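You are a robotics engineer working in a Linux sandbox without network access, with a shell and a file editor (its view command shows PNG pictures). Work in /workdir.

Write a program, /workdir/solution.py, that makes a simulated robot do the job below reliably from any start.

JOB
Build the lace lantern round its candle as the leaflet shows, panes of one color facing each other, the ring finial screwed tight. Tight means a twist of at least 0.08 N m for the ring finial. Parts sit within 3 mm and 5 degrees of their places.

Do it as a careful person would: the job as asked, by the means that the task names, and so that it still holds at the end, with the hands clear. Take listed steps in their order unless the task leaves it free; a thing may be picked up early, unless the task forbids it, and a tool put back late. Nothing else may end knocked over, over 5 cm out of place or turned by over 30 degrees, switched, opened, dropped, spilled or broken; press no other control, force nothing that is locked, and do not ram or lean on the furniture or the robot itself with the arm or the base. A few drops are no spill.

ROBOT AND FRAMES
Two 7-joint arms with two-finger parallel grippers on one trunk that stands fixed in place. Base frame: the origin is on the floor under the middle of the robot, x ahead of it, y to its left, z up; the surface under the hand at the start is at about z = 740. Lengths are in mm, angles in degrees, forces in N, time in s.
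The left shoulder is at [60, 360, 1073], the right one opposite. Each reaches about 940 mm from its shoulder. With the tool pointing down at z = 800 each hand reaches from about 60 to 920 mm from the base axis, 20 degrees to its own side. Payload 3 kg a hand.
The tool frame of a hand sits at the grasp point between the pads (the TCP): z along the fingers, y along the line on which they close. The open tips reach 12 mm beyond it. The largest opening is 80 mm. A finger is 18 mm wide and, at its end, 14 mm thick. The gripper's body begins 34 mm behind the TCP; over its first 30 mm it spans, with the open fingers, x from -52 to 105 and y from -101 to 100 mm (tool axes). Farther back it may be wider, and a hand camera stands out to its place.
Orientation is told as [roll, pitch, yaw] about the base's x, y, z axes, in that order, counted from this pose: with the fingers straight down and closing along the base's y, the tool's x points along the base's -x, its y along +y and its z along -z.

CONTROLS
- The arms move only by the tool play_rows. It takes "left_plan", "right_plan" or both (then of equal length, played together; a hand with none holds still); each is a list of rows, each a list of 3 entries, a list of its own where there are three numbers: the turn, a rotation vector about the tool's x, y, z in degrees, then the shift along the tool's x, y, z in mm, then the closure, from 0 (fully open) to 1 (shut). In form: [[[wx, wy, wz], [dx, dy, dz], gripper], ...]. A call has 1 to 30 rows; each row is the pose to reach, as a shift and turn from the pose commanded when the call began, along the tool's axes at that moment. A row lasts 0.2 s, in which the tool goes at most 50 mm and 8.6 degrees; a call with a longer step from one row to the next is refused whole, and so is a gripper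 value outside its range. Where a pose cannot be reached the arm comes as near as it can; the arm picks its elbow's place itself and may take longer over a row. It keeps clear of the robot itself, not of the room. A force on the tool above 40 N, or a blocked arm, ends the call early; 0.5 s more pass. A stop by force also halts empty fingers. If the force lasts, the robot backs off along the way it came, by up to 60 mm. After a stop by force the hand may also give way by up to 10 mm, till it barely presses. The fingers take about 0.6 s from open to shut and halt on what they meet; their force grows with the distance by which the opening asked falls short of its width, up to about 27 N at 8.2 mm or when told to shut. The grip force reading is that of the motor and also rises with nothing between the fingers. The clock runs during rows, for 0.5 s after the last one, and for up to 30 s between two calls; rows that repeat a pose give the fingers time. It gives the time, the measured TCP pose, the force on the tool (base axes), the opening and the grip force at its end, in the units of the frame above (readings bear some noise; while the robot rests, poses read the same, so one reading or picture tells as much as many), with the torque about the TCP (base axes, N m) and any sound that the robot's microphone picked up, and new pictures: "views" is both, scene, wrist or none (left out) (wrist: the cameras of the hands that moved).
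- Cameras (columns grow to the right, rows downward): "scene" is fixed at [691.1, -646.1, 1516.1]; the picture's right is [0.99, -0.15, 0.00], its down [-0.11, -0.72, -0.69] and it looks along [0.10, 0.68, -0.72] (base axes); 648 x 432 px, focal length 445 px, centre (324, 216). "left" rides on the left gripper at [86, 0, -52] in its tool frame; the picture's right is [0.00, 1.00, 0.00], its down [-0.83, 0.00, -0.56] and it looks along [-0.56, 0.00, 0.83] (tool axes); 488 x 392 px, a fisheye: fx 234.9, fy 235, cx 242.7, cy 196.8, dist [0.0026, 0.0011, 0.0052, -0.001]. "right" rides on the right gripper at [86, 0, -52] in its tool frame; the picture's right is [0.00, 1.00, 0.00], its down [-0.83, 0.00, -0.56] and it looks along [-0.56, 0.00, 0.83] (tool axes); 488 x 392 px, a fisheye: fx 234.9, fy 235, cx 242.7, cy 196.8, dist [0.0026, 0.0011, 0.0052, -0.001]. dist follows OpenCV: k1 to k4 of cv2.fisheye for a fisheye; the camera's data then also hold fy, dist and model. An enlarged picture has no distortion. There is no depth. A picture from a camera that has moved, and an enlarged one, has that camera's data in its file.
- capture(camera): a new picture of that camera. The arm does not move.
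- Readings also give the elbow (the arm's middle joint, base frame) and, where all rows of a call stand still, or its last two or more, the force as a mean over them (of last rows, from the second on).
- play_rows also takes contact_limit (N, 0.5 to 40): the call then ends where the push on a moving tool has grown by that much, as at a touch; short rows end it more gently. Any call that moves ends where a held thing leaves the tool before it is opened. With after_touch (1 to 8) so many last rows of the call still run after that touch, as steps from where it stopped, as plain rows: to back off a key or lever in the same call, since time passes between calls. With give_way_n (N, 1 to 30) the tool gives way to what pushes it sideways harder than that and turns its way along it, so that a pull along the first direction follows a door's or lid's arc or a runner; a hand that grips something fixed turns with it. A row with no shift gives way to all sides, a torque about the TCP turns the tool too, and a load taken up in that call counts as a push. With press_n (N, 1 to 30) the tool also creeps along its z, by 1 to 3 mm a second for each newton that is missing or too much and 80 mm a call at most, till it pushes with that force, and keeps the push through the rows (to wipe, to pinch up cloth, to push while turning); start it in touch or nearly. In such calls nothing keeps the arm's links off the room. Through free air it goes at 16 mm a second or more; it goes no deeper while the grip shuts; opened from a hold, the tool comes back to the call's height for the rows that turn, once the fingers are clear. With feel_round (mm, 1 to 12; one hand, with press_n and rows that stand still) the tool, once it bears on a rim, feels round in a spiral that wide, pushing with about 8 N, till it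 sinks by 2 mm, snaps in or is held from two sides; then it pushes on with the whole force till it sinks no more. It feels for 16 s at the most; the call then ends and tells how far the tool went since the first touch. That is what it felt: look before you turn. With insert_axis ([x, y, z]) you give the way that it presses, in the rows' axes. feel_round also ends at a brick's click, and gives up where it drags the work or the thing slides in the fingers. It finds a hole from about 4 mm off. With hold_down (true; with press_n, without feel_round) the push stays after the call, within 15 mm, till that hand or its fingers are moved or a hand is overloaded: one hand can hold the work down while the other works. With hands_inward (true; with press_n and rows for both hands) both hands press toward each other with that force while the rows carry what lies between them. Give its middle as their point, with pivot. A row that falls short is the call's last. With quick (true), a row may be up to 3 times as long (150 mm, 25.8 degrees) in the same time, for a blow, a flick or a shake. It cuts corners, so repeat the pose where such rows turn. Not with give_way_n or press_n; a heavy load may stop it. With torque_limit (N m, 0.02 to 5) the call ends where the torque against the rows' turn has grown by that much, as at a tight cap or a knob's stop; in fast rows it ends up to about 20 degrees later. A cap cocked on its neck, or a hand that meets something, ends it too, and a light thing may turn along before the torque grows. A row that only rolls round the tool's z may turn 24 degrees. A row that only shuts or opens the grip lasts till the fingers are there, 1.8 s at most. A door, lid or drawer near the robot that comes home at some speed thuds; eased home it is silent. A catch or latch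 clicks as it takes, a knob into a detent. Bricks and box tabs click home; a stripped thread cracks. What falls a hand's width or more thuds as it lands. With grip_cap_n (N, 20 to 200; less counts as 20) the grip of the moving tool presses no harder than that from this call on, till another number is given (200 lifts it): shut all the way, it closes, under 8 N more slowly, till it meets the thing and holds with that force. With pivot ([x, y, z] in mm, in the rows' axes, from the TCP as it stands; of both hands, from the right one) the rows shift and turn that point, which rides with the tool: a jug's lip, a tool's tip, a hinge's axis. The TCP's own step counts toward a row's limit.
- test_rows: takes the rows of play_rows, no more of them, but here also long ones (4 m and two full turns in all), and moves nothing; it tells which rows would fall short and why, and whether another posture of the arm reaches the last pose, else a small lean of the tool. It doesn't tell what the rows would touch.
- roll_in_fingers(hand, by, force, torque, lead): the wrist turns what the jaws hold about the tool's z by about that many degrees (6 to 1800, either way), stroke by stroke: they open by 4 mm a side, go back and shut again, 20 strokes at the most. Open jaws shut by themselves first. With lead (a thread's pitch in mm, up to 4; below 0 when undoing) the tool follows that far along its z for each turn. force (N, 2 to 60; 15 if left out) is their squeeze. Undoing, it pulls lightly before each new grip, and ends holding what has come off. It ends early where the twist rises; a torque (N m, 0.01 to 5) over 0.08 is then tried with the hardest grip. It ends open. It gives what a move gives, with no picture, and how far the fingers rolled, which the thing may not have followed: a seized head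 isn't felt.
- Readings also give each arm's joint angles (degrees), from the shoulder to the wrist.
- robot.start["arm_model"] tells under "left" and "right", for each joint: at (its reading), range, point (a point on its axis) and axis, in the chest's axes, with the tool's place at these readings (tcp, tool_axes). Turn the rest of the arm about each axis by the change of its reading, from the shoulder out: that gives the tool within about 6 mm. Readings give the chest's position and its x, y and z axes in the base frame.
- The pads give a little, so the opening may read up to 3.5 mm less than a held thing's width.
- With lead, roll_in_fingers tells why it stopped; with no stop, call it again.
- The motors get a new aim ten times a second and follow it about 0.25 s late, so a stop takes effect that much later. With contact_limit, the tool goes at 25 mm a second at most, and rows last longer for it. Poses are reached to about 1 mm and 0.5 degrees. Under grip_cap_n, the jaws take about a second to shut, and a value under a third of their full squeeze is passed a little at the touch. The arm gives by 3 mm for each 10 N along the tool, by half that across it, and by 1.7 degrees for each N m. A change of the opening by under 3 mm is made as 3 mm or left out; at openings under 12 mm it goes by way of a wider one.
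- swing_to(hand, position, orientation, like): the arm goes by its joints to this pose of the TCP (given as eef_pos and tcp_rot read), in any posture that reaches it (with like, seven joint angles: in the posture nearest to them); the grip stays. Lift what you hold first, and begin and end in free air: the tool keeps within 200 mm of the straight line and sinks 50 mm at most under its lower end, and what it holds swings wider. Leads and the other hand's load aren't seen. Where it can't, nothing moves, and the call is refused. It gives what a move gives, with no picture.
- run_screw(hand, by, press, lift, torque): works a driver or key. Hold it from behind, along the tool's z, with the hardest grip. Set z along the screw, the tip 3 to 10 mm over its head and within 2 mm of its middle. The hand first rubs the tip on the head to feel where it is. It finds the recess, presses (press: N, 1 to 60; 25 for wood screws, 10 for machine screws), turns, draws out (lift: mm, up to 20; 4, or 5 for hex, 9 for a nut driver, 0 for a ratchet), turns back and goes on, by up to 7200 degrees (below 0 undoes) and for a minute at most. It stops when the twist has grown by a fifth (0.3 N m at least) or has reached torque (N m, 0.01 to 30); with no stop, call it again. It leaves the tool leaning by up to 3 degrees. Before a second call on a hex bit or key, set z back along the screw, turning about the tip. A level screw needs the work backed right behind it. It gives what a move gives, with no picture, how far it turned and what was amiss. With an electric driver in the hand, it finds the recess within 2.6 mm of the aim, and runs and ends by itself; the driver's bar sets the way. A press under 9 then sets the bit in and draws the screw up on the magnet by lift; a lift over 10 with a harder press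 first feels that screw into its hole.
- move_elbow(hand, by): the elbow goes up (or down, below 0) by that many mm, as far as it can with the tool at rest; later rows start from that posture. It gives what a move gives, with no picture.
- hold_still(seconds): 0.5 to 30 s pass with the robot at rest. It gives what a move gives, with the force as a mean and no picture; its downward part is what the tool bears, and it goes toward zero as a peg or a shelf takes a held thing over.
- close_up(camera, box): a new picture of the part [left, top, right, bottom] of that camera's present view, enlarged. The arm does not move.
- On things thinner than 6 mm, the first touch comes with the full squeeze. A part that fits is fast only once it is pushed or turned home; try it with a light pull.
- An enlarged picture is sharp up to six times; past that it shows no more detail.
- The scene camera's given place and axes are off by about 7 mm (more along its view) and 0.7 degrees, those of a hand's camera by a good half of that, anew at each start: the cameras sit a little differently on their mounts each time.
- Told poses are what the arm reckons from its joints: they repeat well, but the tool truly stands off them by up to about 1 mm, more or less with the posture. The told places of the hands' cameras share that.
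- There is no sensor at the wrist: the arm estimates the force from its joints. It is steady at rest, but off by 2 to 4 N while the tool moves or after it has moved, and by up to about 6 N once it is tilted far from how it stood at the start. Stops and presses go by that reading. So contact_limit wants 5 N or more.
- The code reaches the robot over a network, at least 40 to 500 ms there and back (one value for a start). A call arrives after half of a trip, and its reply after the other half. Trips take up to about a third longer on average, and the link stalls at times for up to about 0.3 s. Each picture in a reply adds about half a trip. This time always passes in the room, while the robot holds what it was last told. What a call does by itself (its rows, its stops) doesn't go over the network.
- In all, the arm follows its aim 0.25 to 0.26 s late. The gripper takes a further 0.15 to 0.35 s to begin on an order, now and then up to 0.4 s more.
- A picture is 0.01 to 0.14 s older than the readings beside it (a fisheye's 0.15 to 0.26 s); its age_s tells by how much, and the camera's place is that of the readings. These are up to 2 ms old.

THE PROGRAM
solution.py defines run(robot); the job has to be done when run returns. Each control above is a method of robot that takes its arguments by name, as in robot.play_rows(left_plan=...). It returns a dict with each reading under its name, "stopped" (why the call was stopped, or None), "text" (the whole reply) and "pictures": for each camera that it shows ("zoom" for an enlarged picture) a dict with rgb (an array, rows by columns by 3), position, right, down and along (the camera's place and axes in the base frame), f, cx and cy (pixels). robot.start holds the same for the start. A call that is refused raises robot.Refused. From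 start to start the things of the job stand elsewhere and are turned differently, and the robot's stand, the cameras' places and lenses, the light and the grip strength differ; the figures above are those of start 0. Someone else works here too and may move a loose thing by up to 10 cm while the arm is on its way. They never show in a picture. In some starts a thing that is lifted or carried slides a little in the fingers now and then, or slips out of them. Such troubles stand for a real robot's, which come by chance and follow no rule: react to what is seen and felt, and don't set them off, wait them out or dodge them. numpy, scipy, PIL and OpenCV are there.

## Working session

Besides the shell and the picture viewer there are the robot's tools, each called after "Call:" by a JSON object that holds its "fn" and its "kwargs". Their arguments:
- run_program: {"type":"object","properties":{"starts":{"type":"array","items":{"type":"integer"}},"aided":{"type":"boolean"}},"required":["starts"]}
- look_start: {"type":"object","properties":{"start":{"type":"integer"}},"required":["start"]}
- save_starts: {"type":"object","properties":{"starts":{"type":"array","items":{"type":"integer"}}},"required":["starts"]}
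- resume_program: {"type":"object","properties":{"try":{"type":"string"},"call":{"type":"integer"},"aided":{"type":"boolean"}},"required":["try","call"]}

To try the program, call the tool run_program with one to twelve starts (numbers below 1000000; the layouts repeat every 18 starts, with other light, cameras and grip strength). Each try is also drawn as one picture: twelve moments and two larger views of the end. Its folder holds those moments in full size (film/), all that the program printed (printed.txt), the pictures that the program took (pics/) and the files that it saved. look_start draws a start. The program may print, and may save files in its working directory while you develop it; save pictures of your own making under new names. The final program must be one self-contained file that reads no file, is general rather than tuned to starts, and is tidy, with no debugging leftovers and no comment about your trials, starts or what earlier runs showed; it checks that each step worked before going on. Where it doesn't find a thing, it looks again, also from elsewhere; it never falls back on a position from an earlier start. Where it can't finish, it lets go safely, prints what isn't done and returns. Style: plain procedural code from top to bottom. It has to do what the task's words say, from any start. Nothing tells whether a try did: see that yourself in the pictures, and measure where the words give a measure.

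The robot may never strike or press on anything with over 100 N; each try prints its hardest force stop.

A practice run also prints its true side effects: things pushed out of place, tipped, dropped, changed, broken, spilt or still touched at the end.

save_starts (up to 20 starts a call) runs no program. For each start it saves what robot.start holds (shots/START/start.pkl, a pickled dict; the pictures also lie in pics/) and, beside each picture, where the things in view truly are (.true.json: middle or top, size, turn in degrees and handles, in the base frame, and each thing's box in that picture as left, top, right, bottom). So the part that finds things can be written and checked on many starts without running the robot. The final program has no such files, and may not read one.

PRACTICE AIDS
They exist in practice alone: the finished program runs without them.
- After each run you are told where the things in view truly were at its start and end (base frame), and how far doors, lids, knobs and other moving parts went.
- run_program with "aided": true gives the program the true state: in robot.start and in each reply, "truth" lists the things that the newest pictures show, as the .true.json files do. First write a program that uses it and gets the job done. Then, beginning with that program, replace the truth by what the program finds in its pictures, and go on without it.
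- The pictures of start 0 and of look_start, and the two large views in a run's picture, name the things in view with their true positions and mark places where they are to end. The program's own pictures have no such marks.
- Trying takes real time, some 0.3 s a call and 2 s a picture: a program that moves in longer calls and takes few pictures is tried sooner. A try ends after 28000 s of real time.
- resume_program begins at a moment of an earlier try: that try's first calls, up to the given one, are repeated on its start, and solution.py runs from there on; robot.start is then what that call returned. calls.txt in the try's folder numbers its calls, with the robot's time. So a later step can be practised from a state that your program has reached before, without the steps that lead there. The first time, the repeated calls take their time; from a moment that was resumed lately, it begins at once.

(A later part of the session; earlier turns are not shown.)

```bash
cd /workdir; cat src/a_base.py src/b_models.py src/c_motion.py
```

```text
"""Builds the lace lantern: plinth, socket, candle, posts, panes, crown frame, roof, ring finial.

Lengths are in mm, angles in degrees; a pose is a 4 x 4 matrix in the base frame.
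"""
import itertools

import cv2
import numpy as np
from numpy.linalg import inv, norm
from scipy.ndimage import gaussian_filter1d
from scipy.spatial import ConvexHull
from scipy.spatial.transform import Rotation

HANDS = ("left", "right")
OTHER = {"left": "right", "right": "left"}
SIDE = {"left": 1, "right": -1}
UP = np.array([0.0, 0.0, 1.0])


class Trouble(Exception):
    """A step did not work out; the text says what was seen or felt."""


# ---------------------------------------------------------------- poses

def pose_of(shift=(0, 0, 0), turn=(0, 0, 0)):
    pose = np.eye(4)
    pose[:3, :3] = cv2.Rodrigues(np.radians(np.asarray(turn, float)))[0]
    pose[:3, 3] = shift
    return pose


def move(x=0.0, y=0.0, z=0.0):
    return pose_of((x, y, z))


def spin(x=0.0, y=0.0, z=0.0):
    return pose_of(turn=(x, y, z))


def carry(pose, points):
    return np.asarray(points, float) @ pose[:3, :3].T + pose[:3, 3]


def turn_of(pose):
    return Rotation.from_matrix(pose[:3, :3]).as_rotvec(degrees=True)


def yaw_of(pose):
    return np.degrees(np.arctan2(pose[1, 0], pose[0, 0]))


def heading_of(pose):
    return np.degrees(np.arctan2(pose[1, 2], pose[0, 2]))


def lean_of(pose):
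    return np.degrees(np.arccos(np.clip(pose[2, 2], -1, 1)))


def gap(a, b):
    """Distance and angle between two poses."""
    return norm(a[:3, 3] - b[:3, 3]), norm(turn_of(inv(a) @ b))


def unit(v):
    return v / np.maximum(norm(v, axis=-1, keepdims=True), 1e-9)


DOWN = spin(y=180)
MOUNT = move(86.3, 0, -52) @ spin(y=-34.23) @ spin(z=90)


# ---------------------------------------------------------------- shapes
# A model holds edge samples (point, tangent, radius of a round outline) and convex solids.

def line(a, b, radius=0.0, step=3.0):
    a, b = np.array(a, float), np.array(b, float)
    count = max(1, int((norm(b - a) - 1) / step))
    along = 0.5 + (np.arange(count) - (count - 1) / 2) * step / norm(b - a)
    return np.c_[a + along[:, None] * (b - a), np.tile(unit(b - a), (count, 1)), np.full(count, radius)]


def oblong(half_x, half_y, z, x=0.0, y=0.0):
    return np.array([[x + i * half_x, y + j * half_y, z] for i, j in ((1, 1), (-1, 1), (-1, -1), (1, -1))], float)


def disc(radius, z, count=16):
    angle = np.arange(count) * 2 * np.pi / count
    return np.c_[radius * np.cos(angle), radius * np.sin(angle), np.full(count, z)]


def loop(corners, step=3.0):
    return np.vstack([line(a, b, step=step) for a, b in zip(corners, np.roll(corners, -1, 0))])


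def rungs(lower, upper, step=3.0):
    return np.vstack([line(a, b, step=step) for a, b in zip(lower, upper)])


def circle(radius, z, count=40, tube=0.0):
    points = disc(radius, z, count)
    return np.c_[points, unit(np.cross(UP, points)), np.full(count, tube)]


def flanks(radius, low, high):
    return np.vstack([line((0, 0, low), (0, 0, high), side * radius, 1.5) for side in (1, -1)])


def block(x, y, z):
    return np.array(list(itertools.product(x, y, z)), float)


def drum(radius, low, high):
    return np.r_[disc(radius, low), disc(radius, high)]


def cage(half_x, half_y, low, high):
    lower, upper = oblong(half_x, half_y, low), oblong(half_x, half_y, high)
    return np.r_[loop(lower), loop(upper), rungs(lower, upper)]


def placed(pose, edges):
    return np.c_[carry(pose, edges[:, :3]), edges[:, 3:6] @ pose[:3, :3].T, edges[:, 6]]


def model(edges, solids, **more):
    faces = [np.unique(ConvexHull(corners).equations.round(4), axis=0) for corners in solids]
    return dict(more, edges=np.vstack(edges), faces=faces, solids=solids, corners=np.vstack(solids))


def bulk(*solids):
    return model([np.zeros((0, 7))], list(solids))


QUARTERS = [spin(z=90 * k) for k in range(4)]
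POCKETS = oblong(42, 42, 20)
SLOTS = (-78, -26, 26, 78)


def plinth_model():
    return model([cage(59, 59, 0, 20), circle(24.5, 20)] + [loop(oblong(9.3, 9.3, 20, x, y)) for x, y, _ in POCKETS],
                 [block((-59, 59), (-59, 59), (0, 20))], period=90, colour="brown",
                 spots=np.r_[oblong(54, 20, 20), oblong(20, 54, 20), disc(34, 20, 8), oblong(54, 54, 20)])


def socket_model():
    return model([circle(24, 30), circle(20.4, 30), circle(24, 0), flanks(24, 0, 30)], [drum(24, 0, 30)],
                 period=0, colour="gold", spots=np.r_[disc(21, 30, 8), disc(10, 30, 4)])


def candle_model():
    return model([circle(16.8, 48), circle(18.3, 46.1), circle(18.3, 0.3), flanks(18.35, 0, 46)],
                 [np.r_[drum(18.3, 0, 46.1), disc(16.8, 48)]],
                 period=0, colour="yellow", spots=np.r_[disc(13, 48, 8), disc(8, 20, 4)])


def post_model():
    notch = np.array([[9, -9], [9, -2.7], [5, -2.7], [5, 2.7], [9, 2.7]])
    section = np.vstack([carry(quarter, np.c_[notch, np.zeros(5)]) for quarter in QUARTERS])
    lips = section[abs(section).max(1) > 8]
    return model([loop(section, 1.5), loop(section + 136 * UP, 1.5), rungs(lips, lips + 136 * UP, 6)],
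                 [block((-9, 9), (-9, 9), (0, 136))], period=90, colour="white",
                 spots=np.r_[oblong(5.5, 5.5, 136), oblong(2, 2, 136), oblong(5, 5, 110), oblong(5, 5, 80)])


def pane_model(colour):
    return model([cage(2, 36.5, 0, 109)], [block((-2, 2), (-36.5, 36.5), (0, 109))], period=180, colour=colour,
                 spots=np.r_[block([0], np.linspace(-33, 33, 7), [107]), block([0], (-33, 33), (95, 80))])


def frame_model():
    bars = [carry(quarter, block((27, 57), (-57, 57), (0, 18))) for quarter in QUARTERS]
    return model([cage(57, 57, 0, 18), cage(27, 27, 0, 18)], bars, period=90, colour="brown",
                 spots=np.r_[oblong(52, 20, 18), oblong(20, 52, 18), oblong(33, 33, 18), oblong(52, 52, 18)])


def roof_model():
    eave, neck, top, half = 12.5, 36.7, 51.7, 12.0
    eaves, shoulders = oblong(50, 50, eave), oblong(half, half, neck)
    return model([loop(oblong(50, 50, 9)), loop(eaves), rungs(eaves, shoulders), cage(half, half, neck, top)],
                 [np.r_[oblong(50, 50, 9), eaves, shoulders], block((-half, half), (-half, half), (neck, top)),
                  block((-26.5, 26.5), (-26.5, 26.5), (0, 9)), drum(3, top, 61)],
                 period=90, colour="teal", spots=np.r_[oblong(44, 44, 15), oblong(44, 15, 15), oblong(15, 44, 15)])


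def finial_model():
    hub, middle, bend, wire = 11.8, 26.7, 13.1, 2.7
    ring = move(z=middle) @ spin(x=90)
    rims = [placed(ring, circle(bend, 0, 28, side * wire)) for side in (1, -1)]
    rims += [line((0, -0.8, middle), (0, 0.8, middle), side * (bend + wire), 0.1) for side in (1, -1)]
    arcs = [carry(ring @ spin(z=30 * k) @ move(bend) @ spin(x=90), drum(wire - 0.3, -3.5, 3.5)) for k in range(12)]
    return model(rims + [circle(9.7, 0.5, 24), circle(9.9, hub, 24), flanks(9.9, 0.5, hub)], [drum(9.8, 0, hub)] + arcs,
                 period=180, colour="gold", spots=np.r_[carry(ring, disc(bend, 0, 10)), disc(5, 6, 4)])


def stand_model(length, breadth, height):
    return model([cage(length / 2, breadth / 2, 0, height)],
                 [block((-length / 2, length / 2), (-breadth / 2, breadth / 2), (0, height))])


def rack_model(stand, part, foot, colour, spots):
    """A stand together with the four parts that it holds."""
    seats = [move(x, 0, foot) for x in SLOTS]
    return model([stand["edges"]] + [placed(seat, part["edges"][::2]) for seat in seats if colour == "white"],
                 stand["solids"] + [carry(seat, part["corners"]) for seat in seats], period=180, colour=colour,
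                 spots=np.vstack([carry(seat, spots) for seat in seats]), seats=seats)


def finger_model(opening):
    """The borders between the black pads and the white fingers, and what of the hand hides things."""
    edges, solids = [], [block((-33, 33), (-101, 101), (-105, -33))]
    for side in (1, -1):
        pose = np.diag([1.0, side, 1, 1]) @ move(y=opening / 2)
        edges += [placed(pose, line((8.58, 9.49, 8), (8.75, 9.41, -5), step=0.7)),
                  placed(pose, line((7, 8.11, -5), (-7, 8.0, -5.06), step=0.7))]
        solids += [carry(pose, block((-9, 9), (0, 14), (-5, 12))),
                   carry(pose, np.r_[block((-9, 9), (8, 15), [-5]), block((-10.5, 10.5), (12, 27), (-20, -34))])]
    return model(edges, solids)


MODELS = {"plinth": plinth_model(), "socket": socket_model(), "candle": candle_model(), "post": post_model(),
          "teal": pane_model("teal"), "pink": pane_model("pink"), "frame": frame_model(), "roof": roof_model(),
          "finial": finial_model(), "poststand": stand_model(200, 52, 22), "panestand": stand_model(196, 94, 20)}
MODELS["tower"] = bulk(block((-60, 60), (-60, 60), (0, 151)), np.r_[oblong(52, 52, 154), oblong(14, 14, 180)],
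                       drum(18, 150, 202))
MODELS["postrack"] = rack_model(MODELS["poststand"], MODELS["post"], 6, "white", oblong(4, 4, 136))
MODELS["panerack"] = rack_model(MODELS["panestand"], MODELS["teal"], 5, "pane", block([0], (-32, 32), (80, 98)))


SLENDER = ("post", "teal", "pink")    # the parts that come in racks and are the same at both ends


def kind(name):
    return name.split()[0]


def shape(name):
    return MODELS[kind(name)]


def corners(name, pose):
    return carry(pose, shape(name)["corners"])


def bounds(name):
    return np.percentile(shape(name)["corners"], (0, 100), axis=0)


def middle_of(name, pose):
    return carry(pose, bounds(name).mean(0))


# ---------------------------------------------------------------- the arms

LINK = {}                              # the robot and its latest readings
AT = {}                                # where each tool is
OPENING = {}                           # the opening last asked of each gripper
BIAS = {}                              # what a pose reading lacks to agree with the camera's place
WORLD = {}                             # the pose of each thing found
SEATED = {}                            # the parts in place, each with its seat on the plinth
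HELD = {}                              # for a hand that holds a part: its name and its pose in the tool frame
GRIPPED = {}                           # the width of what each hand gripped last
ROUTE = {}                             # for each part: where it was taken from, then where it was going
TRIED = []                             # the grasps used so far on parts that were not parked: name, hand, grasp
SHORT = "it fell short"


def call(control, **arguments):
    try:
        reply = getattr(LINK["robot"], control)(**arguments)
    except LINK["robot"].Refused as refusal:
        raise Trouble("%s was refused: %s" % (control, refusal))
    LINK.update({k: v for k, v in reply.items() if k.startswith(HANDS)})
    return reply


def told(hand):
    pose = np.eye(4)
    pose[:3, :3] = Rotation.from_euler("xyz", LINK[hand + "_tcp_rot"], degrees=True).as_matrix()
    pose[:3, 3] = np.array(LINK[hand + "_eef_pos"]) + BIAS[hand]
    return pose @ DOWN


def note(hand, tool):
    AT[hand] = tool
    if hand in HELD:
        WORLD[HELD[hand][0]] = tool @ HELD[hand][1]


def width(hand):
    return LINK[hand + "_gripper_width"]


def downward(hand):
    return (-UP @ AT[hand][:3, :3]).tolist()


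def shoulder(hand):
    return np.array([60.0, 360.0 * SIDE[hand], 1073.0])


def bearing(hand, point):
    return np.degrees(np.arctan2(point[1] - shoulder(hand)[1], point[0] - shoulder(hand)[0]))


def split(hand, tool):
    """A tool pose as place, lean (a level rotation vector) and yaw within the wrist's range."""
    axis = np.cross(-UP, tool[:3, 2])
    lean = unit(axis) * np.degrees(np.arctan2(norm(axis), -tool[2, 2]))
    middle = bearing(hand, tool[:3, 3]) - 45 * SIDE[hand]
    yaw = (yaw_of(pose_of(turn=-lean) @ tool @ DOWN) - middle + 180) % 360 - 180 + middle
    return np.r_[tool[:3, 3], lean, yaw]


def join(parts):
    return pose_of(parts[:3], parts[3:6]) @ spin(z=parts[6]) @ DOWN


def way(hand, start, goal, speed=220.0):
    """Poses, one a row, that lead smoothly from start to goal."""
    a, b = split(hand, start), split(hand, goal)
    rows = max(norm((b - a)[:3]) / (speed * 0.2), (norm((b - a)[3:6]) + abs(b[6] - a[6])) / 8.0)
    if rows < 0.02:
        return [goal]
    ramp = int(min(3, np.ceil(2 * rows)))
    pace = np.convolve(np.ones(int(np.ceil(rows))), np.ones(ramp))
    return [join(a + (b - a) * s) for s in np.cumsum(pace) / pace.sum()]


def play(hand, path, **options):
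    """Plays a list of poses; gives the reason for an early end, or None."""
    while True:
        count = min(30, next((k for k, pose in enumerate(path) if gap(AT[hand], pose)[1] > 170), len(path)))
        steps = [inv(AT[hand]) @ pose for pose in path[:count]]
        rows = [[turn_of(step).tolist(), step[:3, 3].tolist(), 1 - OPENING[hand] / 80] for step in steps]
        stopped = call("play_rows", **{hand + "_plan": rows}, **options)["stopped"]
        distance, angle = gap(told(hand), path[count - 1])
        arrived = not stopped and distance < 3 and angle < 2
        note(hand, path[count - 1] if arrived else told(hand))
        if stopped or count == len(path) or distance > 15 or angle > 8:
            return stopped or (None if arrived else SHORT)
        path = path[count - (not arrived):]


def go(hand, *goals, speed=220.0):
    """Moves through free air by way of the given poses."""
    path = []
    for goal in goals:
        path += way(hand, path[-1] if path else AT[hand], goal, speed)
    stopped = play(hand, path)
    if stopped == SHORT and gap(AT[hand], goals[-1])[0] < 15:
        stopped = play(hand, way(hand, AT[hand], goals[-1], 60))
    if stopped:
        raise Trouble("the %s hand was stopped on its way: %s" % (hand, stopped))


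def feel(hand, goal, speed=20.0, limit=8.0):
    """Moves slowly toward a pose and stops at a touch; gives the distance that was left."""
    play(hand, way(hand, AT[hand], goal, speed), contact_limit=limit)
    return gap(told(hand), goal)[0]


def jaws(hand, opening):
    OPENING[hand] = float(np.clip(opening, 0, 80))
    play(hand, [AT[hand]])
    return width(hand)


# ---------------------------------------------------------------- pictures

LENS = {}                              # each hand camera's fisheye data
EYE = {}                               # each hand camera's true pose on its tool


def camera_pose(picture):
    u, _, vt = np.linalg.svd(np.c_[picture["right"], picture["down"], picture["along"]])
    pose = move(*picture["position"])
    pose[:3, :3] = u @ vt
    return pose


def photo(hand, points, margin=4.0):
    """An enlarged picture from a hand's camera that takes in the given points."""
    lens = LENS[hand]
    seen = carry(inv(AT[hand] @ EYE[hand]), points).reshape(-1, 3)
    angle = np.minimum(np.arctan2(norm(seen[:, :2], axis=1), seen[:, 2]), 0.85)
    pixels = unit(seen[:, :2]) * angle[:, None] * lens["f"] + [lens["cx"], lens["cy"]]
    size = np.array(lens["rgb"].shape[1::-1], float)
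    middle = (pixels.min(0) + pixels.max(0)) / 2
    half = np.maximum(np.ptp(pixels, axis=0) / 2 + margin, 32)
    box = np.r_[np.clip(middle - half, 0, size - 40), np.clip(middle + half, 40, size)]
    picture = call("close_up", camera=hand, box=box.tolist())["pictures"]["zoom"]
    note(hand, camera_pose(picture) @ inv(MOUNT))
    return {"image": picture["rgb"].astype(np.float32), "f": picture["f"], "hand": hand, "tool": AT[hand],
            "centre": np.array([picture["cx"], picture["cy"]]) - 0.5, "width": width(hand)}


def wake(robot):
    for record in (LINK, WORLD, HELD, ROUTE, TRIED, SEATED, TINT, MAT):
        record.clear()
    LINK.update(robot.start, robot=robot)
    for hand in HANDS:
        LENS[hand] = robot.start["pictures"][hand]
        AT[hand] = camera_pose(LENS[hand]) @ inv(MOUNT)
        BIAS[hand] = AT[hand][:3, 3] - robot.start[hand + "_eef_pos"]
        EYE[hand] = MOUNT
        OPENING[hand] = 80.0
```

```bash
cd /workdir; cat src/d_vision.py
```

```text
# ---------------------------------------------------------------- seeing edges

TINT = {}                              # the mat's colour in each hand's camera
MAT = {}                               # the outline of the mat
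TABLE = 740.0


def eye_of(view):
    return view["tool"] @ EYE[view["hand"]]


def project(view, points):
    seen = carry(inv(eye_of(view)), points)
    return view["f"] * seen[..., :2] / np.maximum(seen[..., 2:], 1.0) + view["centre"]


def rays(view, pixels):
    return np.c_[(pixels - view["centre"]) / view["f"], np.ones(len(pixels))] @ eye_of(view)[:3, :3].T


def within(view, pixels, border=4):
    return ((pixels > border) & (pixels < np.array(view["image"].shape[1::-1]) - 1 - border)).all(-1)


def hidden(points, eye, solid, pose, grown):
    """Which points the solids of a model, grown by so much, hide from the eye."""
    points, eye = carry(inv(pose), points), carry(inv(pose), eye)
    result = np.zeros(len(points), bool)
    for faces in solid["faces"]:
        near = points @ faces[:, :3].T + faces[:, 3] - grown
        slope = (eye - points) @ faces[:, :3].T + 1e-9
        enter = np.where(slope < 0, -near / slope, 0).max(1).clip(0)
        result |= enter < np.where(slope > 0, -near / slope, 1).min(1).clip(None, 1)
    return result


def things(*but):
    return [(shape(name), pose) for name, pose in WORLD.items() if name not in but]


def screens(view, others):
    """What may stand between the camera and a thing: the hand and these others."""
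    if "fingers" not in view:
        view["fingers"] = finger_model(view["width"])
    return [(view["fingers"], view["tool"])] + others


def in_sight(points, eye, others):
    """Those of the points that none of the others hides from the eye."""
    for solid, pose in others:
        points = points[~hidden(points, eye, solid, pose, -0.5)]
    return points


def outline(view, solid, pose, others):
    """The edge samples of a model that the view shows: points, pixels and normals in the picture."""
    edges, eye = placed(pose, solid["edges"]), eye_of(view)[:3, 3]
    points, tangents, radius = edges[:, :3], edges[:, 3:6], edges[:, 6:]
    toward = eye - points
    across = toward - tangents * (toward * tangents).sum(1, keepdims=True)
    sine = np.clip(radius / norm(across, axis=1, keepdims=True), -0.9, 0.9)
    points = points + radius * (sine * unit(across) + np.sqrt(1 - sine ** 2) * np.cross(tangents, unit(across)))
    keep = within(view, project(view, points)) & (norm(across, axis=1) > 0.2 * norm(toward, axis=1))
    keep &= (points - eye) @ eye_of(view)[:3, 2] > 20
    for other, place, grown in [(solid, pose, -0.25)] + [(other, place, 1.0) for other, place in others]:
        keep[keep] = ~hidden(points[keep], eye, other, place, grown)
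    pixels = project(view, points[keep])
    along = unit(project(view, points[keep] + 0.1 * tangents[keep]) - pixels)
    return points[keep], pixels, np.c_[along[:, 1], -along[:, 0]]


def nearest_edges(view, pixels, normals, reach):
    """For each pixel the clearest edge within reach along its normal, and whether there is one."""
    steps = np.arange(-np.ceil(reach.max()) - 3, np.ceil(reach.max()) + 3.1, 0.5)
    along, profile = np.c_[-normals[:, 1], normals[:, 0]], 0
    for k in (-2, -1, 0, 1, 2):
        at = (pixels[:, None] + steps[:, None] * normals[:, None] + k * along[:, None]).astype(np.float32)
        profile = profile + cv2.remap(view["image"], at, None, cv2.INTER_CUBIC, borderMode=cv2.BORDER_REPLICATE) / 5
    slope = 2 * norm(gaussian_filter1d(profile, 1.4, axis=1, order=1), axis=2)
    peak = (slope >= np.roll(slope, 1, 1)) & (slope > np.roll(slope, -1, 1)) & (abs(steps) <= reach[:, None])
    worth = peak * (slope > 2.5) * slope / (slope + 15) * np.exp(-(steps / reach[:, None]) ** 2)
    best, row = worth.argmax(1).clip(1, len(steps) - 2), np.arange(len(pixels))
    before, at, after = slope[row, best - 1], slope[row, best], slope[row, best + 1]
    offset = steps[best] + 0.25 * np.clip((before - after) / np.minimum(before - 2 * at + after, -1e-6), -2, 2)
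    return pixels + offset[:, None] * normals, worth[row, best] > 0


def sightings(view, solid, pose, others, reach):
    """A row for each edge sample in view: point, normal and offset of the plane it is seen in, noise, found."""
    points, pixels, normals = outline(view, solid, pose, others)
    if not len(points):
        return np.zeros((0, 9))
    eye = eye_of(view)[:3, 3]
    pixel = (points - eye) @ eye_of(view)[:3, 2] / view["f"]
    seen, found = nearest_edges(view, pixels, normals, np.clip(reach / pixel, 1.5 + reach / 2, 25))
    planes = unit(np.cross(rays(view, seen), rays(view, seen + np.c_[-normals[:, 1], normals[:, 0]])))
    return np.c_[points, planes, planes @ eye, np.hypot(0.25 * pixel, 0.15), found]


def fit(views, solid, pose, spread, others=None, pivot=None, start=None, reaches=(2.5, 1.6, 1.0, 0.6, 0.6)):
    """Draws a model onto the edges in the views; gives its pose and the share of its edges that were found.

    It may shift along and turn about the axes of pivot by about spread. The others may hide it.
    """
    pivot = move(*pose[:3, 3]) if pivot is None else pivot
    prior, pose, share = pose, pose if start is None else start, 0.0
    for reach in reaches:
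        rows = np.vstack([sightings(v, solid, pose, [] if others is None else screens(v, others), reach)
                          for v in views])
        count, rows = len(rows), rows[rows[:, 8] > 0]
        if len(rows) < 12:
            return pose, 0.0
        own, planes, noise = carry(inv(pose), rows[:, :3]), rows[:, 3:6], rows[:, 7]
        for _ in range(4):
            points = carry(pose, own)
            error = (points * planes).sum(1) - rows[:, 6]
            weight = min(1, 20 / len(rows)) / noise ** 2 / (1 + (error / (noise + reach / 5)) ** 2) ** 2
            levers = np.cross(points - pivot[:3, 3], planes) * np.pi / 180
            slopes = np.c_[planes @ pivot[:3, :3], levers @ pivot[:3, :3]]
            moved = inv(pivot) @ pose @ inv(prior) @ pivot
            stiffness = 1 / np.square(spread)
            step = np.linalg.solve(slopes.T * weight @ slopes + np.diag(stiffness),
                                   -slopes.T @ (weight * error) - stiffness * np.r_[moved[:3, 3], turn_of(moved)])
            pose = pivot @ pose_of(step[:3], step[3:]) @ inv(pivot) @ pose
        share = (abs(error) < 2.5 * noise).sum() / count
    return pose, share


def best_fit(views, solid, pose, spread, others, pivot, moves):
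    """Fits a model from where it is thought to be, and from where one of these moves matches it best."""
    start = moves[sum(match(view, solid, pose, screens(view, others), moves, 1.5) for view in views).argmax()]
    near, far = [fit(views, solid, first @ pose, spread, others, first @ pivot) for first in (np.eye(4), start)]
    return far if far[1] > near[1] + 0.03 else near


def edge_maps(view, shrink):
    """How clearly an edge runs through each pixel of the shrunk picture, for eight directions."""
    if ("edges", shrink) not in view:
        image = cv2.resize(view["image"], None, fx=1 / shrink, fy=1 / shrink, interpolation=cv2.INTER_AREA)
        dx, dy = cv2.Sobel(image, -1, 1, 0) / 8, cv2.Sobel(image, -1, 0, 1) / 8
        slopes = np.array([norm(dx * np.cos(a) + dy * np.sin(a), axis=2) for a in np.arange(8) * np.pi / 8], "f4")
        clear = np.maximum(slopes - 1.5 * np.roll(slopes, 4, 0) - 1, 0)
        view["edges", shrink] = np.array([cv2.GaussianBlur(c / (c + 8), (0, 0), 0.6) for c in clear])
    return view["edges", shrink]


def match(view, solid, pose, others, moves, grain):
    """How well the model's edges meet the picture's after each of these small moves; grain is their spacing."""
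    points, _, normals = outline(view, solid, pose, others)
    if len(points) < 12:
        return np.zeros(len(moves))
    skip = len(points) // 150 + 1
    points, normals = points[::skip], normals[::skip]
    pixel = np.median((points - eye_of(view)[:3, 3]) @ eye_of(view)[:3, 2]) / view["f"]
    shrink = int(np.clip(round(0.6 * grain / pixel), 1, 10))
    maps = edge_maps(view, shrink)
    direction = np.round(np.arctan2(normals[:, 1], normals[:, 0]) * 8 / np.pi).astype(int) % 8
    moved = points @ moves[:, :3, :3].transpose(0, 2, 1) + moves[:, None, :3, 3]
    at = ((project(view, moved) + 0.5) / shrink).astype(int).clip(0, np.array(maps.shape[:0:-1]) - 1)
    return maps[direction, at[..., 1], at[..., 0]].mean(1)


def nudges(pivot, *ranges):
    """All combinations of three shifts along and three turns about the axes of pivot, as moves."""
    grid = np.array(list(itertools.product(*ranges)), float)
    moves = np.tile(np.eye(4), (len(grid), 1, 1))
    moves[:, :3, :3], moves[:, :3, 3] = Rotation.from_rotvec(grid[:, 3:], degrees=True).as_matrix(), grid[:, :3]
    return pivot @ moves @ inv(pivot)


def span(half, step):
    return np.arange(-(half // step), half // step + 1) * step


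def distinct(poses, apart, count):
    """The first few of the poses that lie so far apart."""
    kept = []
    for pose in poses:
        if len(kept) < count and all(norm((pose - other)[:3, 3]) > apart for other in kept):
            kept.append(pose)
    return kept


def calibrate(hand, tilt=None):
    """Finds how the camera truly sits on the hand from where it sees the open fingers.

    With tilt, a level rotation vector, the camera is turned by just that and only its place is sought.
    """
    views = [photo(hand, carry(AT[hand], block((-9, 9), (side * 40, side * 58), (-8, 12))), 18) for side in (1, -1)]
    tool, fingers, eye = AT[hand], dict(finger_model(80), faces=[]), eye_of(views[0])
    pivot, prior, spread = move(*eye[:3, 3]), tool, (5, 5, 5, 0.4, 0.4, 0.4)
    if tilt is not None:
        prior, spread = pivot @ pose_of(turn=-tilt) @ inv(pivot) @ tool, (5, 5, 5, 0.01, 0.01, 0.4)
    moves = nudges(eye, span(14, 1), span(14, 1), span(20, 2), [0], [0], [0])
    worth = sum(match(view, fingers, prior, [], moves, 1.0) for view in views)
    tries = [fit(views, fingers, prior, spread, pivot=pivot, start=start, reaches=(1.2, 0.8, 0.5, 0.4))
             for start in distinct(moves[np.argsort(-worth)[:500]] @ prior, 2.5, 14)]
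    seen, share = max(tries, key=lambda result: result[1])
    if share > 0.85:
        EYE[hand] = inv(seen) @ eye
    return share > 0.85


# ---------------------------------------------------------------- finding things

def chroma(view):
    logs = np.log(cv2.GaussianBlur(view["image"], (0, 0), 0.8) + 3)
    return np.dstack([logs[..., 0] - logs[..., 1], logs[..., 2] - logs[..., 1]])


def learn_tint(view):
    values = chroma(view).reshape(-1, 2)
    bluish = (values[:, 1] - values[:, 0] > 0.12) & (values[:, 0] > -0.4)
    TINT[view["hand"]] = np.median(values[bluish if bluish.any() else ~bluish], axis=0)


def colours(view):
    """A mask for each colour, judged against that of the mat."""
    if "colours" not in view:
        red, blue = np.moveaxis(chroma(view) - TINT[view["hand"]], 2, 0)
        view["colours"] = {"mat": (abs(red) < 0.15) & (blue - red > -0.14) & (blue < 0.2),
                           "white": (abs(red - 0.08) < 0.16) & (abs(blue + 0.22) < 0.15),
                           "brown": (red > 0.3) & (red < 0.7) & (blue < -0.35) & (blue > -0.95),
                           "yellow": (red > 0.02) & (red < 0.38) & (blue < -0.55) & (blue > -1.3),
                           "gold": (red > -0.03) & (blue < -0.5),
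                           "teal": (red < -0.25) & (blue > -0.4), "pink": (red > 0.27) & (blue > -0.18)}
        view["colours"]["pane"] = view["colours"]["teal"] | view["colours"]["pink"]
    return view["colours"]


def shows(view, mask, points):
    pixels = project(view, points)
    inside = within(view, pixels, 0)
    at = np.where(inside[..., None], pixels + 0.5, 0).astype(int)
    return mask[at[..., 1], at[..., 0]] & inside


def cover(view, bodies):
    """The pixels that these models cover."""
    mask = np.zeros(view["image"].shape[:2], np.uint8)
    for solid, pose in bodies:
        for points in solid["solids"]:
            if (carry(inv(eye_of(view)) @ pose, points)[:, 2] > 5).all():
                cv2.fillConvexPoly(mask, cv2.convexHull(project(view, carry(pose, points)).round().astype("i4")), 1)
    return mask > 0


def likeness(view, name, pose):
    """How far the colours inside and round a thing's outline agree with it being there, from 0 to 1."""
    solid, masks, eye = shape(name), colours(view), eye_of(view)[:3, 3]
    inside = cover(view, [(solid, pose)])
    scale = view["f"] / norm(pose[:3, 3] - eye)
    distance = cv2.distanceTransform((~inside).astype(np.uint8), cv2.DIST_L2, 3)
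    halo = (distance > 1 + 1.5 * scale) & (distance < 2 + 5 * scale) & ~cover(view, screens(view, things(name)))
    whole = within(view, project(view, corners(name, pose)), 0).mean()
    spots = in_sight(carry(pose, solid["spots"]), eye, things(name) + [(solid, pose)] * (name == "lantern"))
    tinted = shows(view, masks[solid["colour"]], spots).sum() / max(len(spots), len(solid["spots"]) / 3)
    bare = masks["mat"][inside].sum() / (inside.sum() + 1)
    spill = masks[solid["colour"]][halo].sum() / (halo.sum() + inside.sum() / 20 + 1)
    return whole * np.sqrt(tinted) * (1 - bare) * (1 - spill)


def resting(name, tilt=0.0, roll=0.0, height=0.0):
    """A thing's pose when it rests tilted so, with its middle over the origin."""
    pose = spin(y=tilt) @ spin(z=roll)
    points = corners(name, pose)
    return move(*-(points.min(0) + points.max(0))[:2] / 2, height - points[:, 2].min()) @ pose


def lying(name):
    return resting(name, 103, 90) if name == "finial" else resting(name, 90)


def rests(name):
    """The ways in which a thing may rest, each with the turn that its search must cover; the usual way first."""
    if name == "lantern":
        return [(spin(z=yaw_of(WORLD[name]) - 45), 90)]
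    upright = resting(name, height=5.5 * (kind(name) in SLENDER)), shape(name)["period"]
    fallen = lying(name), 360
    return {"finial": [fallen, upright], "socket": [upright, fallen], "candle": [upright, fallen]}.get(name, [upright])


def search(view, name, rest, period, cells):
    """The likeliest poses of a thing that rests so on one of these cells of the table."""
    solid, found = shape(name), []
    spots = carry(rest, solid["spots"])
    mask = colours(view)[solid["colour"]] & ~cover(view, screens(view, things(name)))
    breadth = np.ptp(corners(name, rest)[:, :2], axis=0).max()
    for yaw in np.arange(0, period or 1, np.clip(480 / breadth, 3, 10)):
        turned = carry(spin(z=yaw), spots)
        likely = cells[shows(view, mask, cells[:, None] + turned[[0, len(spots) // 2, -1]]).sum(1) > 1]
        share = shows(view, mask, likely[:, None] + turned).mean(1)
        likely, share = likely[share > 0.6], share[share > 0.6]
        tiles = (likely[:, 0] // 60) * 1000 + likely[:, 1] // 60
        for tile in np.unique(tiles):
            places = likely[tiles == tile]
            moves = np.tile(np.eye(4), (len(places), 1, 1))
            moves[:, :3, 3] = places - places.mean(0)
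            pose = move(*places.mean(0)) @ spin(z=yaw) @ rest
            worth = match(view, solid, pose, screens(view, []), moves, 3.0) * (0.5 + share[tiles == tile])
            found.append((worth.max(), moves[worth.argmax()] @ pose))
    return distinct([pose for _, pose in sorted(found, key=lambda item: -item[0])], 10, 4)


def grid(low, high, step):
    x, y = np.meshgrid(np.arange(low[0], high[0], step), np.arange(low[1], high[1], step), indexing="ij")
    return np.c_[x.ravel(), y.ravel(), np.full(x.size, TABLE)]


def patches(cells, seen, gaps, least):
    """The cells of the patches marked on a grid that have at least this share of the largest one's size."""
    marks = np.pad(seen.reshape(len(np.unique(cells[:, 0])), -1).astype(np.uint8), 8)
    marks = cv2.morphologyEx(marks, cv2.MORPH_CLOSE, np.ones((gaps, gaps)))
    marks = cv2.morphologyEx(marks, cv2.MORPH_OPEN, np.ones((max(gaps, 3), max(gaps, 3))))
    labels = cv2.connectedComponents(marks)[1][8:-8, 8:-8].ravel()
    sizes = np.bincount(labels, labels > 0)
    return cells[(labels > 0) & (sizes[labels] >= least * sizes.max())]


def find_mat(views):
    """Notes the outline of the mat that the work lies on."""
    cells = grid((400, -800), (1200, 800), 4)
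    patch = patches(cells, np.any([shows(view, colours(view)["mat"], cells) for view in views], axis=0), 1, 1.0)
    if len(patch) < 1000:
        raise Trouble("the mat is not in view")
    MAT["sides"] = ConvexHull(patch[:, :2]).equations


def on_mat(points):
    """How far inside the mat's outline the points lie."""
    return -(points[..., :2] @ MAT["sides"][:, :2].T + MAT["sides"][:, 2]).max(-1)


def find_leaflet(views):
    """Notes the leaflet, which leans away from the robot, as something to keep clear of."""
    cells = grid((780, -800), (1100, 800), 4)
    white = np.any([shows(v, colours(v)["white"] & ~cover(v, screens(v, things())), cells) for v in views], axis=0)
    bare = np.any([shows(view, colours(view)["mat"], cells) for view in views], axis=0)
    paper = patches(cells, white & ~bare & (on_mat(cells) > 25), 5, 0.08)
    if len(paper) > 50:
        foot = paper[ConvexHull(paper[:, :2]).vertices]
        MODELS["leaflet"], WORLD["leaflet"] = bulk(np.r_[foot, foot + [100, 0, 270], foot + [200, 0, 0]]), np.eye(4)


def grounded(name, pose):
    """A pose that sinks into the table or hovers just over it, put right on it."""
    points = corners(name, pose)
    height = points[on_mat(points) > -20, 2].min(initial=np.inf) - TABLE
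    racked = kind(name) in SLENDER and lean_of(pose) < 10
    return move(z=-height) @ pose if height < (0 if racked else 2.5) else pose


def refine(views, name, pose, radius):
    """Looks for a resting thing within radius of a pose; gives its pose and how sure that is, from 0 to 1."""
    pose = grounded(name, pose)
    middle = move(*corners(name, pose).mean(0))
    turns = span(min(radius, 8), 2) if shape(name)["period"] or lean_of(pose) > 20 else [0]
    moves = nudges(middle, span(radius, 1.5), span(radius, 1.5), [0], [0], [0], turns)
    tilts = {"post": (0.7, 0.7), "teal": (0.3, 3), "pink": (0.3, 3)}.get(kind(name), (0.05, 0.05))
    pivot, spread = pose, (3, 3, 0.5, *tilts, 4)
    if lean_of(pose) > 10:
        pivot, spread = middle, (3, 3, 2 if kind(name) in SLENDER else 0.5, 2, 2, 4)
    pose, share = best_fit(views, shape(name), pose, spread, things(name), pivot, moves)
    return pose, share * max(likeness(view, name, pose) for view in views)


def candidates(views, name, ways):
    """Where a thing may be in wide views, the likeliest first: pose and the hand that saw it."""
    found, cells = [], grid((400, -800), (1100, 800), 3)
    for view, (rest, period) in itertools.product(views, ways):
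        for pose in search(view, name, rest, period, cells[on_mat(cells) > 3]):
            pose, share = fit([view], shape(name), pose, (4, 4, 0.3, 0.2, 0.2, 5), things(name))
            found.append((share * likeness(view, name, pose), pose, view["hand"]))
    return [(pose, hand) for worth, pose, hand in sorted(found, key=lambda item: -item[0]) if worth > 0.05]


# ---------------------------------------------------------------- finding a part that has fallen

WEARERS = {"white": ("post", "teal", "pink", "roof", "leaflet"), "teal": ("teal", "roof", "leaflet"),
           "pink": ("pink", "leaflet")}


def evidence(view, name):
    """For each pixel: 1 where a part's colour shows unexplained, -1 where the part plainly is not, else 0."""
    colour, light, eye = shape(name)["colour"], view["image"].sum(2), eye_of(view)[:3, 3]
    others = {other: pose for other, pose in WORLD.items() if other not in (name, "lantern")}
    others.update({other: WORLD["lantern"] @ seat for other, seat in SEATED.items()})
    tall = [(shape(other), pose) for other, pose in others.items() if corners(other, pose)[:, 2].max() > TABLE + 26]
    alike = [(shape(other), pose) for other, pose in others.items() if kind(other) in WEARERS.get(colour, MODELS)]
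    own = colours(view)[colour]
    if colour == "white" and colours(view)["mat"].any():
        own = own & (light > np.median(light[colours(view)["mat"]]))
    own = cv2.morphologyEx(own.astype(np.uint8), cv2.MORPH_OPEN, np.ones((3, 3))) > 0
    explained = cv2.dilate(cover(view, screens(view, alike)).astype(np.uint8), np.ones((5, 5))) > 0
    if colour not in ("teal", "pink"):
        sights = rays(view, np.argwhere(own)[:, ::-1])
        explained[own] |= on_mat(eye + sights * (TABLE - eye[2]) / sights[:, 2:]) < 5
    return np.where(explained, 0, np.where(own, 1, cover(view, tall) - 1.0)).astype(np.float32)


def support(views, maps, points):
    """The mean evidence that the views give for each point."""
    total = 0
    for view, signs in zip(views, maps):
        at = (project(view, points) + 0.5).astype(int).clip(0, np.array(signs.shape[::-1]) - 1)
        total = total + signs[at[..., 1], at[..., 0]]
    return np.where(points[..., 2] > TABLE - 2, total / len(views), -1)


def sight_lines(view, mask, point):
    """The lines, each as eye and direction, along which the marked pixels near a point are seen."""
    eye, sights = eye_of(view)[:3, 3], unit(rays(view, np.argwhere(mask)[:, ::-1]))
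    sights = sights[norm(np.cross(sights, point - eye), axis=1) < 90]
    return np.c_[np.tile(eye, (len(sights), 1)), sights][::len(sights) // 60 + 1]


def struck(half, turns, places, lines):
    """The share of the lines that meets a box in each of its poses."""
    slopes = lines[:, 3:] @ turns + 1e-9
    middles, halves = (places[:, None] - lines[:, :3]) @ turns / slopes, half / abs(slopes)
    return ((middles - halves).max(2) < (middles + halves).min(2)).sum(1) / (len(lines) + 1)


def carve(views, name, cells):
    """The pose, however tilted, in which a part among these cells best accounts for its colour in the views.

    A swarm of random poses is thinned out and bred anew, in ever finer steps.
    """
    chance, signs = np.random.default_rng(len(TRIED)), [evidence(view, name) for view in views]
    maps = [np.pad(cv2.GaussianBlur(cv2.dilate(s, np.ones((3, 3))), (0, 0), 1)[1:-1, 1:-1], 1) for s in signs]
    middle = bounds(name).mean(0)
    points = chance.permutation(shape(name)["edges"][:, :3])[:60] - middle
    cells = cells[np.argsort(-support(views, maps, cells))[:300]]
    turns, lines = Rotation.random(15000, chance), np.zeros((0, 6))
    places = chance.choice(cells, len(turns)) - turns.apply(chance.choice(points, len(turns)))
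    for step in np.geomspace(10, 1.5, 16):
        worth = support(views, maps, points @ turns.inv().as_matrix() + places[:, None]).mean(1)
        worth += 0.7 * struck(bounds(name)[1] - middle, turns.as_matrix(), places, lines)
        best = np.argsort(-worth)[:int(25 * step)]
        if not len(lines):
            lines = np.vstack([sight_lines(view, s > 0, places[best[0]]) for view, s in zip(views, signs)])
        picks = np.r_[best, chance.choice(best, 2500)]
        noise = np.r_[np.zeros((len(best), 6)), chance.normal(0, step, (2500, 6)) * chance.random((2500, 1))]
        turns = Rotation.from_rotvec(1.5 * noise[:, 3:], degrees=True) * turns[picks]
        places = places[picks] + noise[:, :3]
    return pose_of(places[0], turns[0].as_rotvec(degrees=True)) @ move(*-middle)


def over_mat():
    """A grid of points through all the room over the mat that a part may be in."""
    cells = grid((400, -800), (1100, 800), 7)
    return (cells[on_mat(cells) > -15][:, None] + np.arange(4, 230, 7)[:, None] * UP).reshape(-1, 3)


def settle(views, name, pose):
    """Draws a carved pose onto the edges in close views; gives it and how sure it is, from 0 to 1.

    The foot of a steep part is taken to be its lower end; that of a lying post or pane, the end nearer to where
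    it was last meant to be.
    """
    middle = move(*bounds(name).mean(0))
    flipped = pose @ middle @ spin(y=180) @ inv(middle)
    ends, results = [pose, flipped], []
    if kind(name) in SLENDER:
        places = [WORLD[name], *ROUTE.get(name, [])]
        ends = [min(ends, key=lambda end: min(gap(end, place)[0] for place in places))]
    if abs(pose[2, 2]) > 0.7:
        ends = [pose if pose[2, 2] > 0 else flipped]
    for end, roll in itertools.product(ends, range(0, {"post": 90, "finial": 180}.get(kind(name), 1), 15)):
        start = end @ spin(z=roll)
        moves = nudges(start @ middle, span(3, 3), span(3, 3), span(6, 3), span(4, 2), span(6, 2), [0])
        results.append(best_fit(views, shape(name), start, (4, 4, 4, 4, 4, 8), things(name), start @ middle, moves))
    pose, share = max(results, key=lambda result: result[1])
    pose = grounded(name, pose)
    return pose, share * max(likeness(view, name, pose) for view in views)
```

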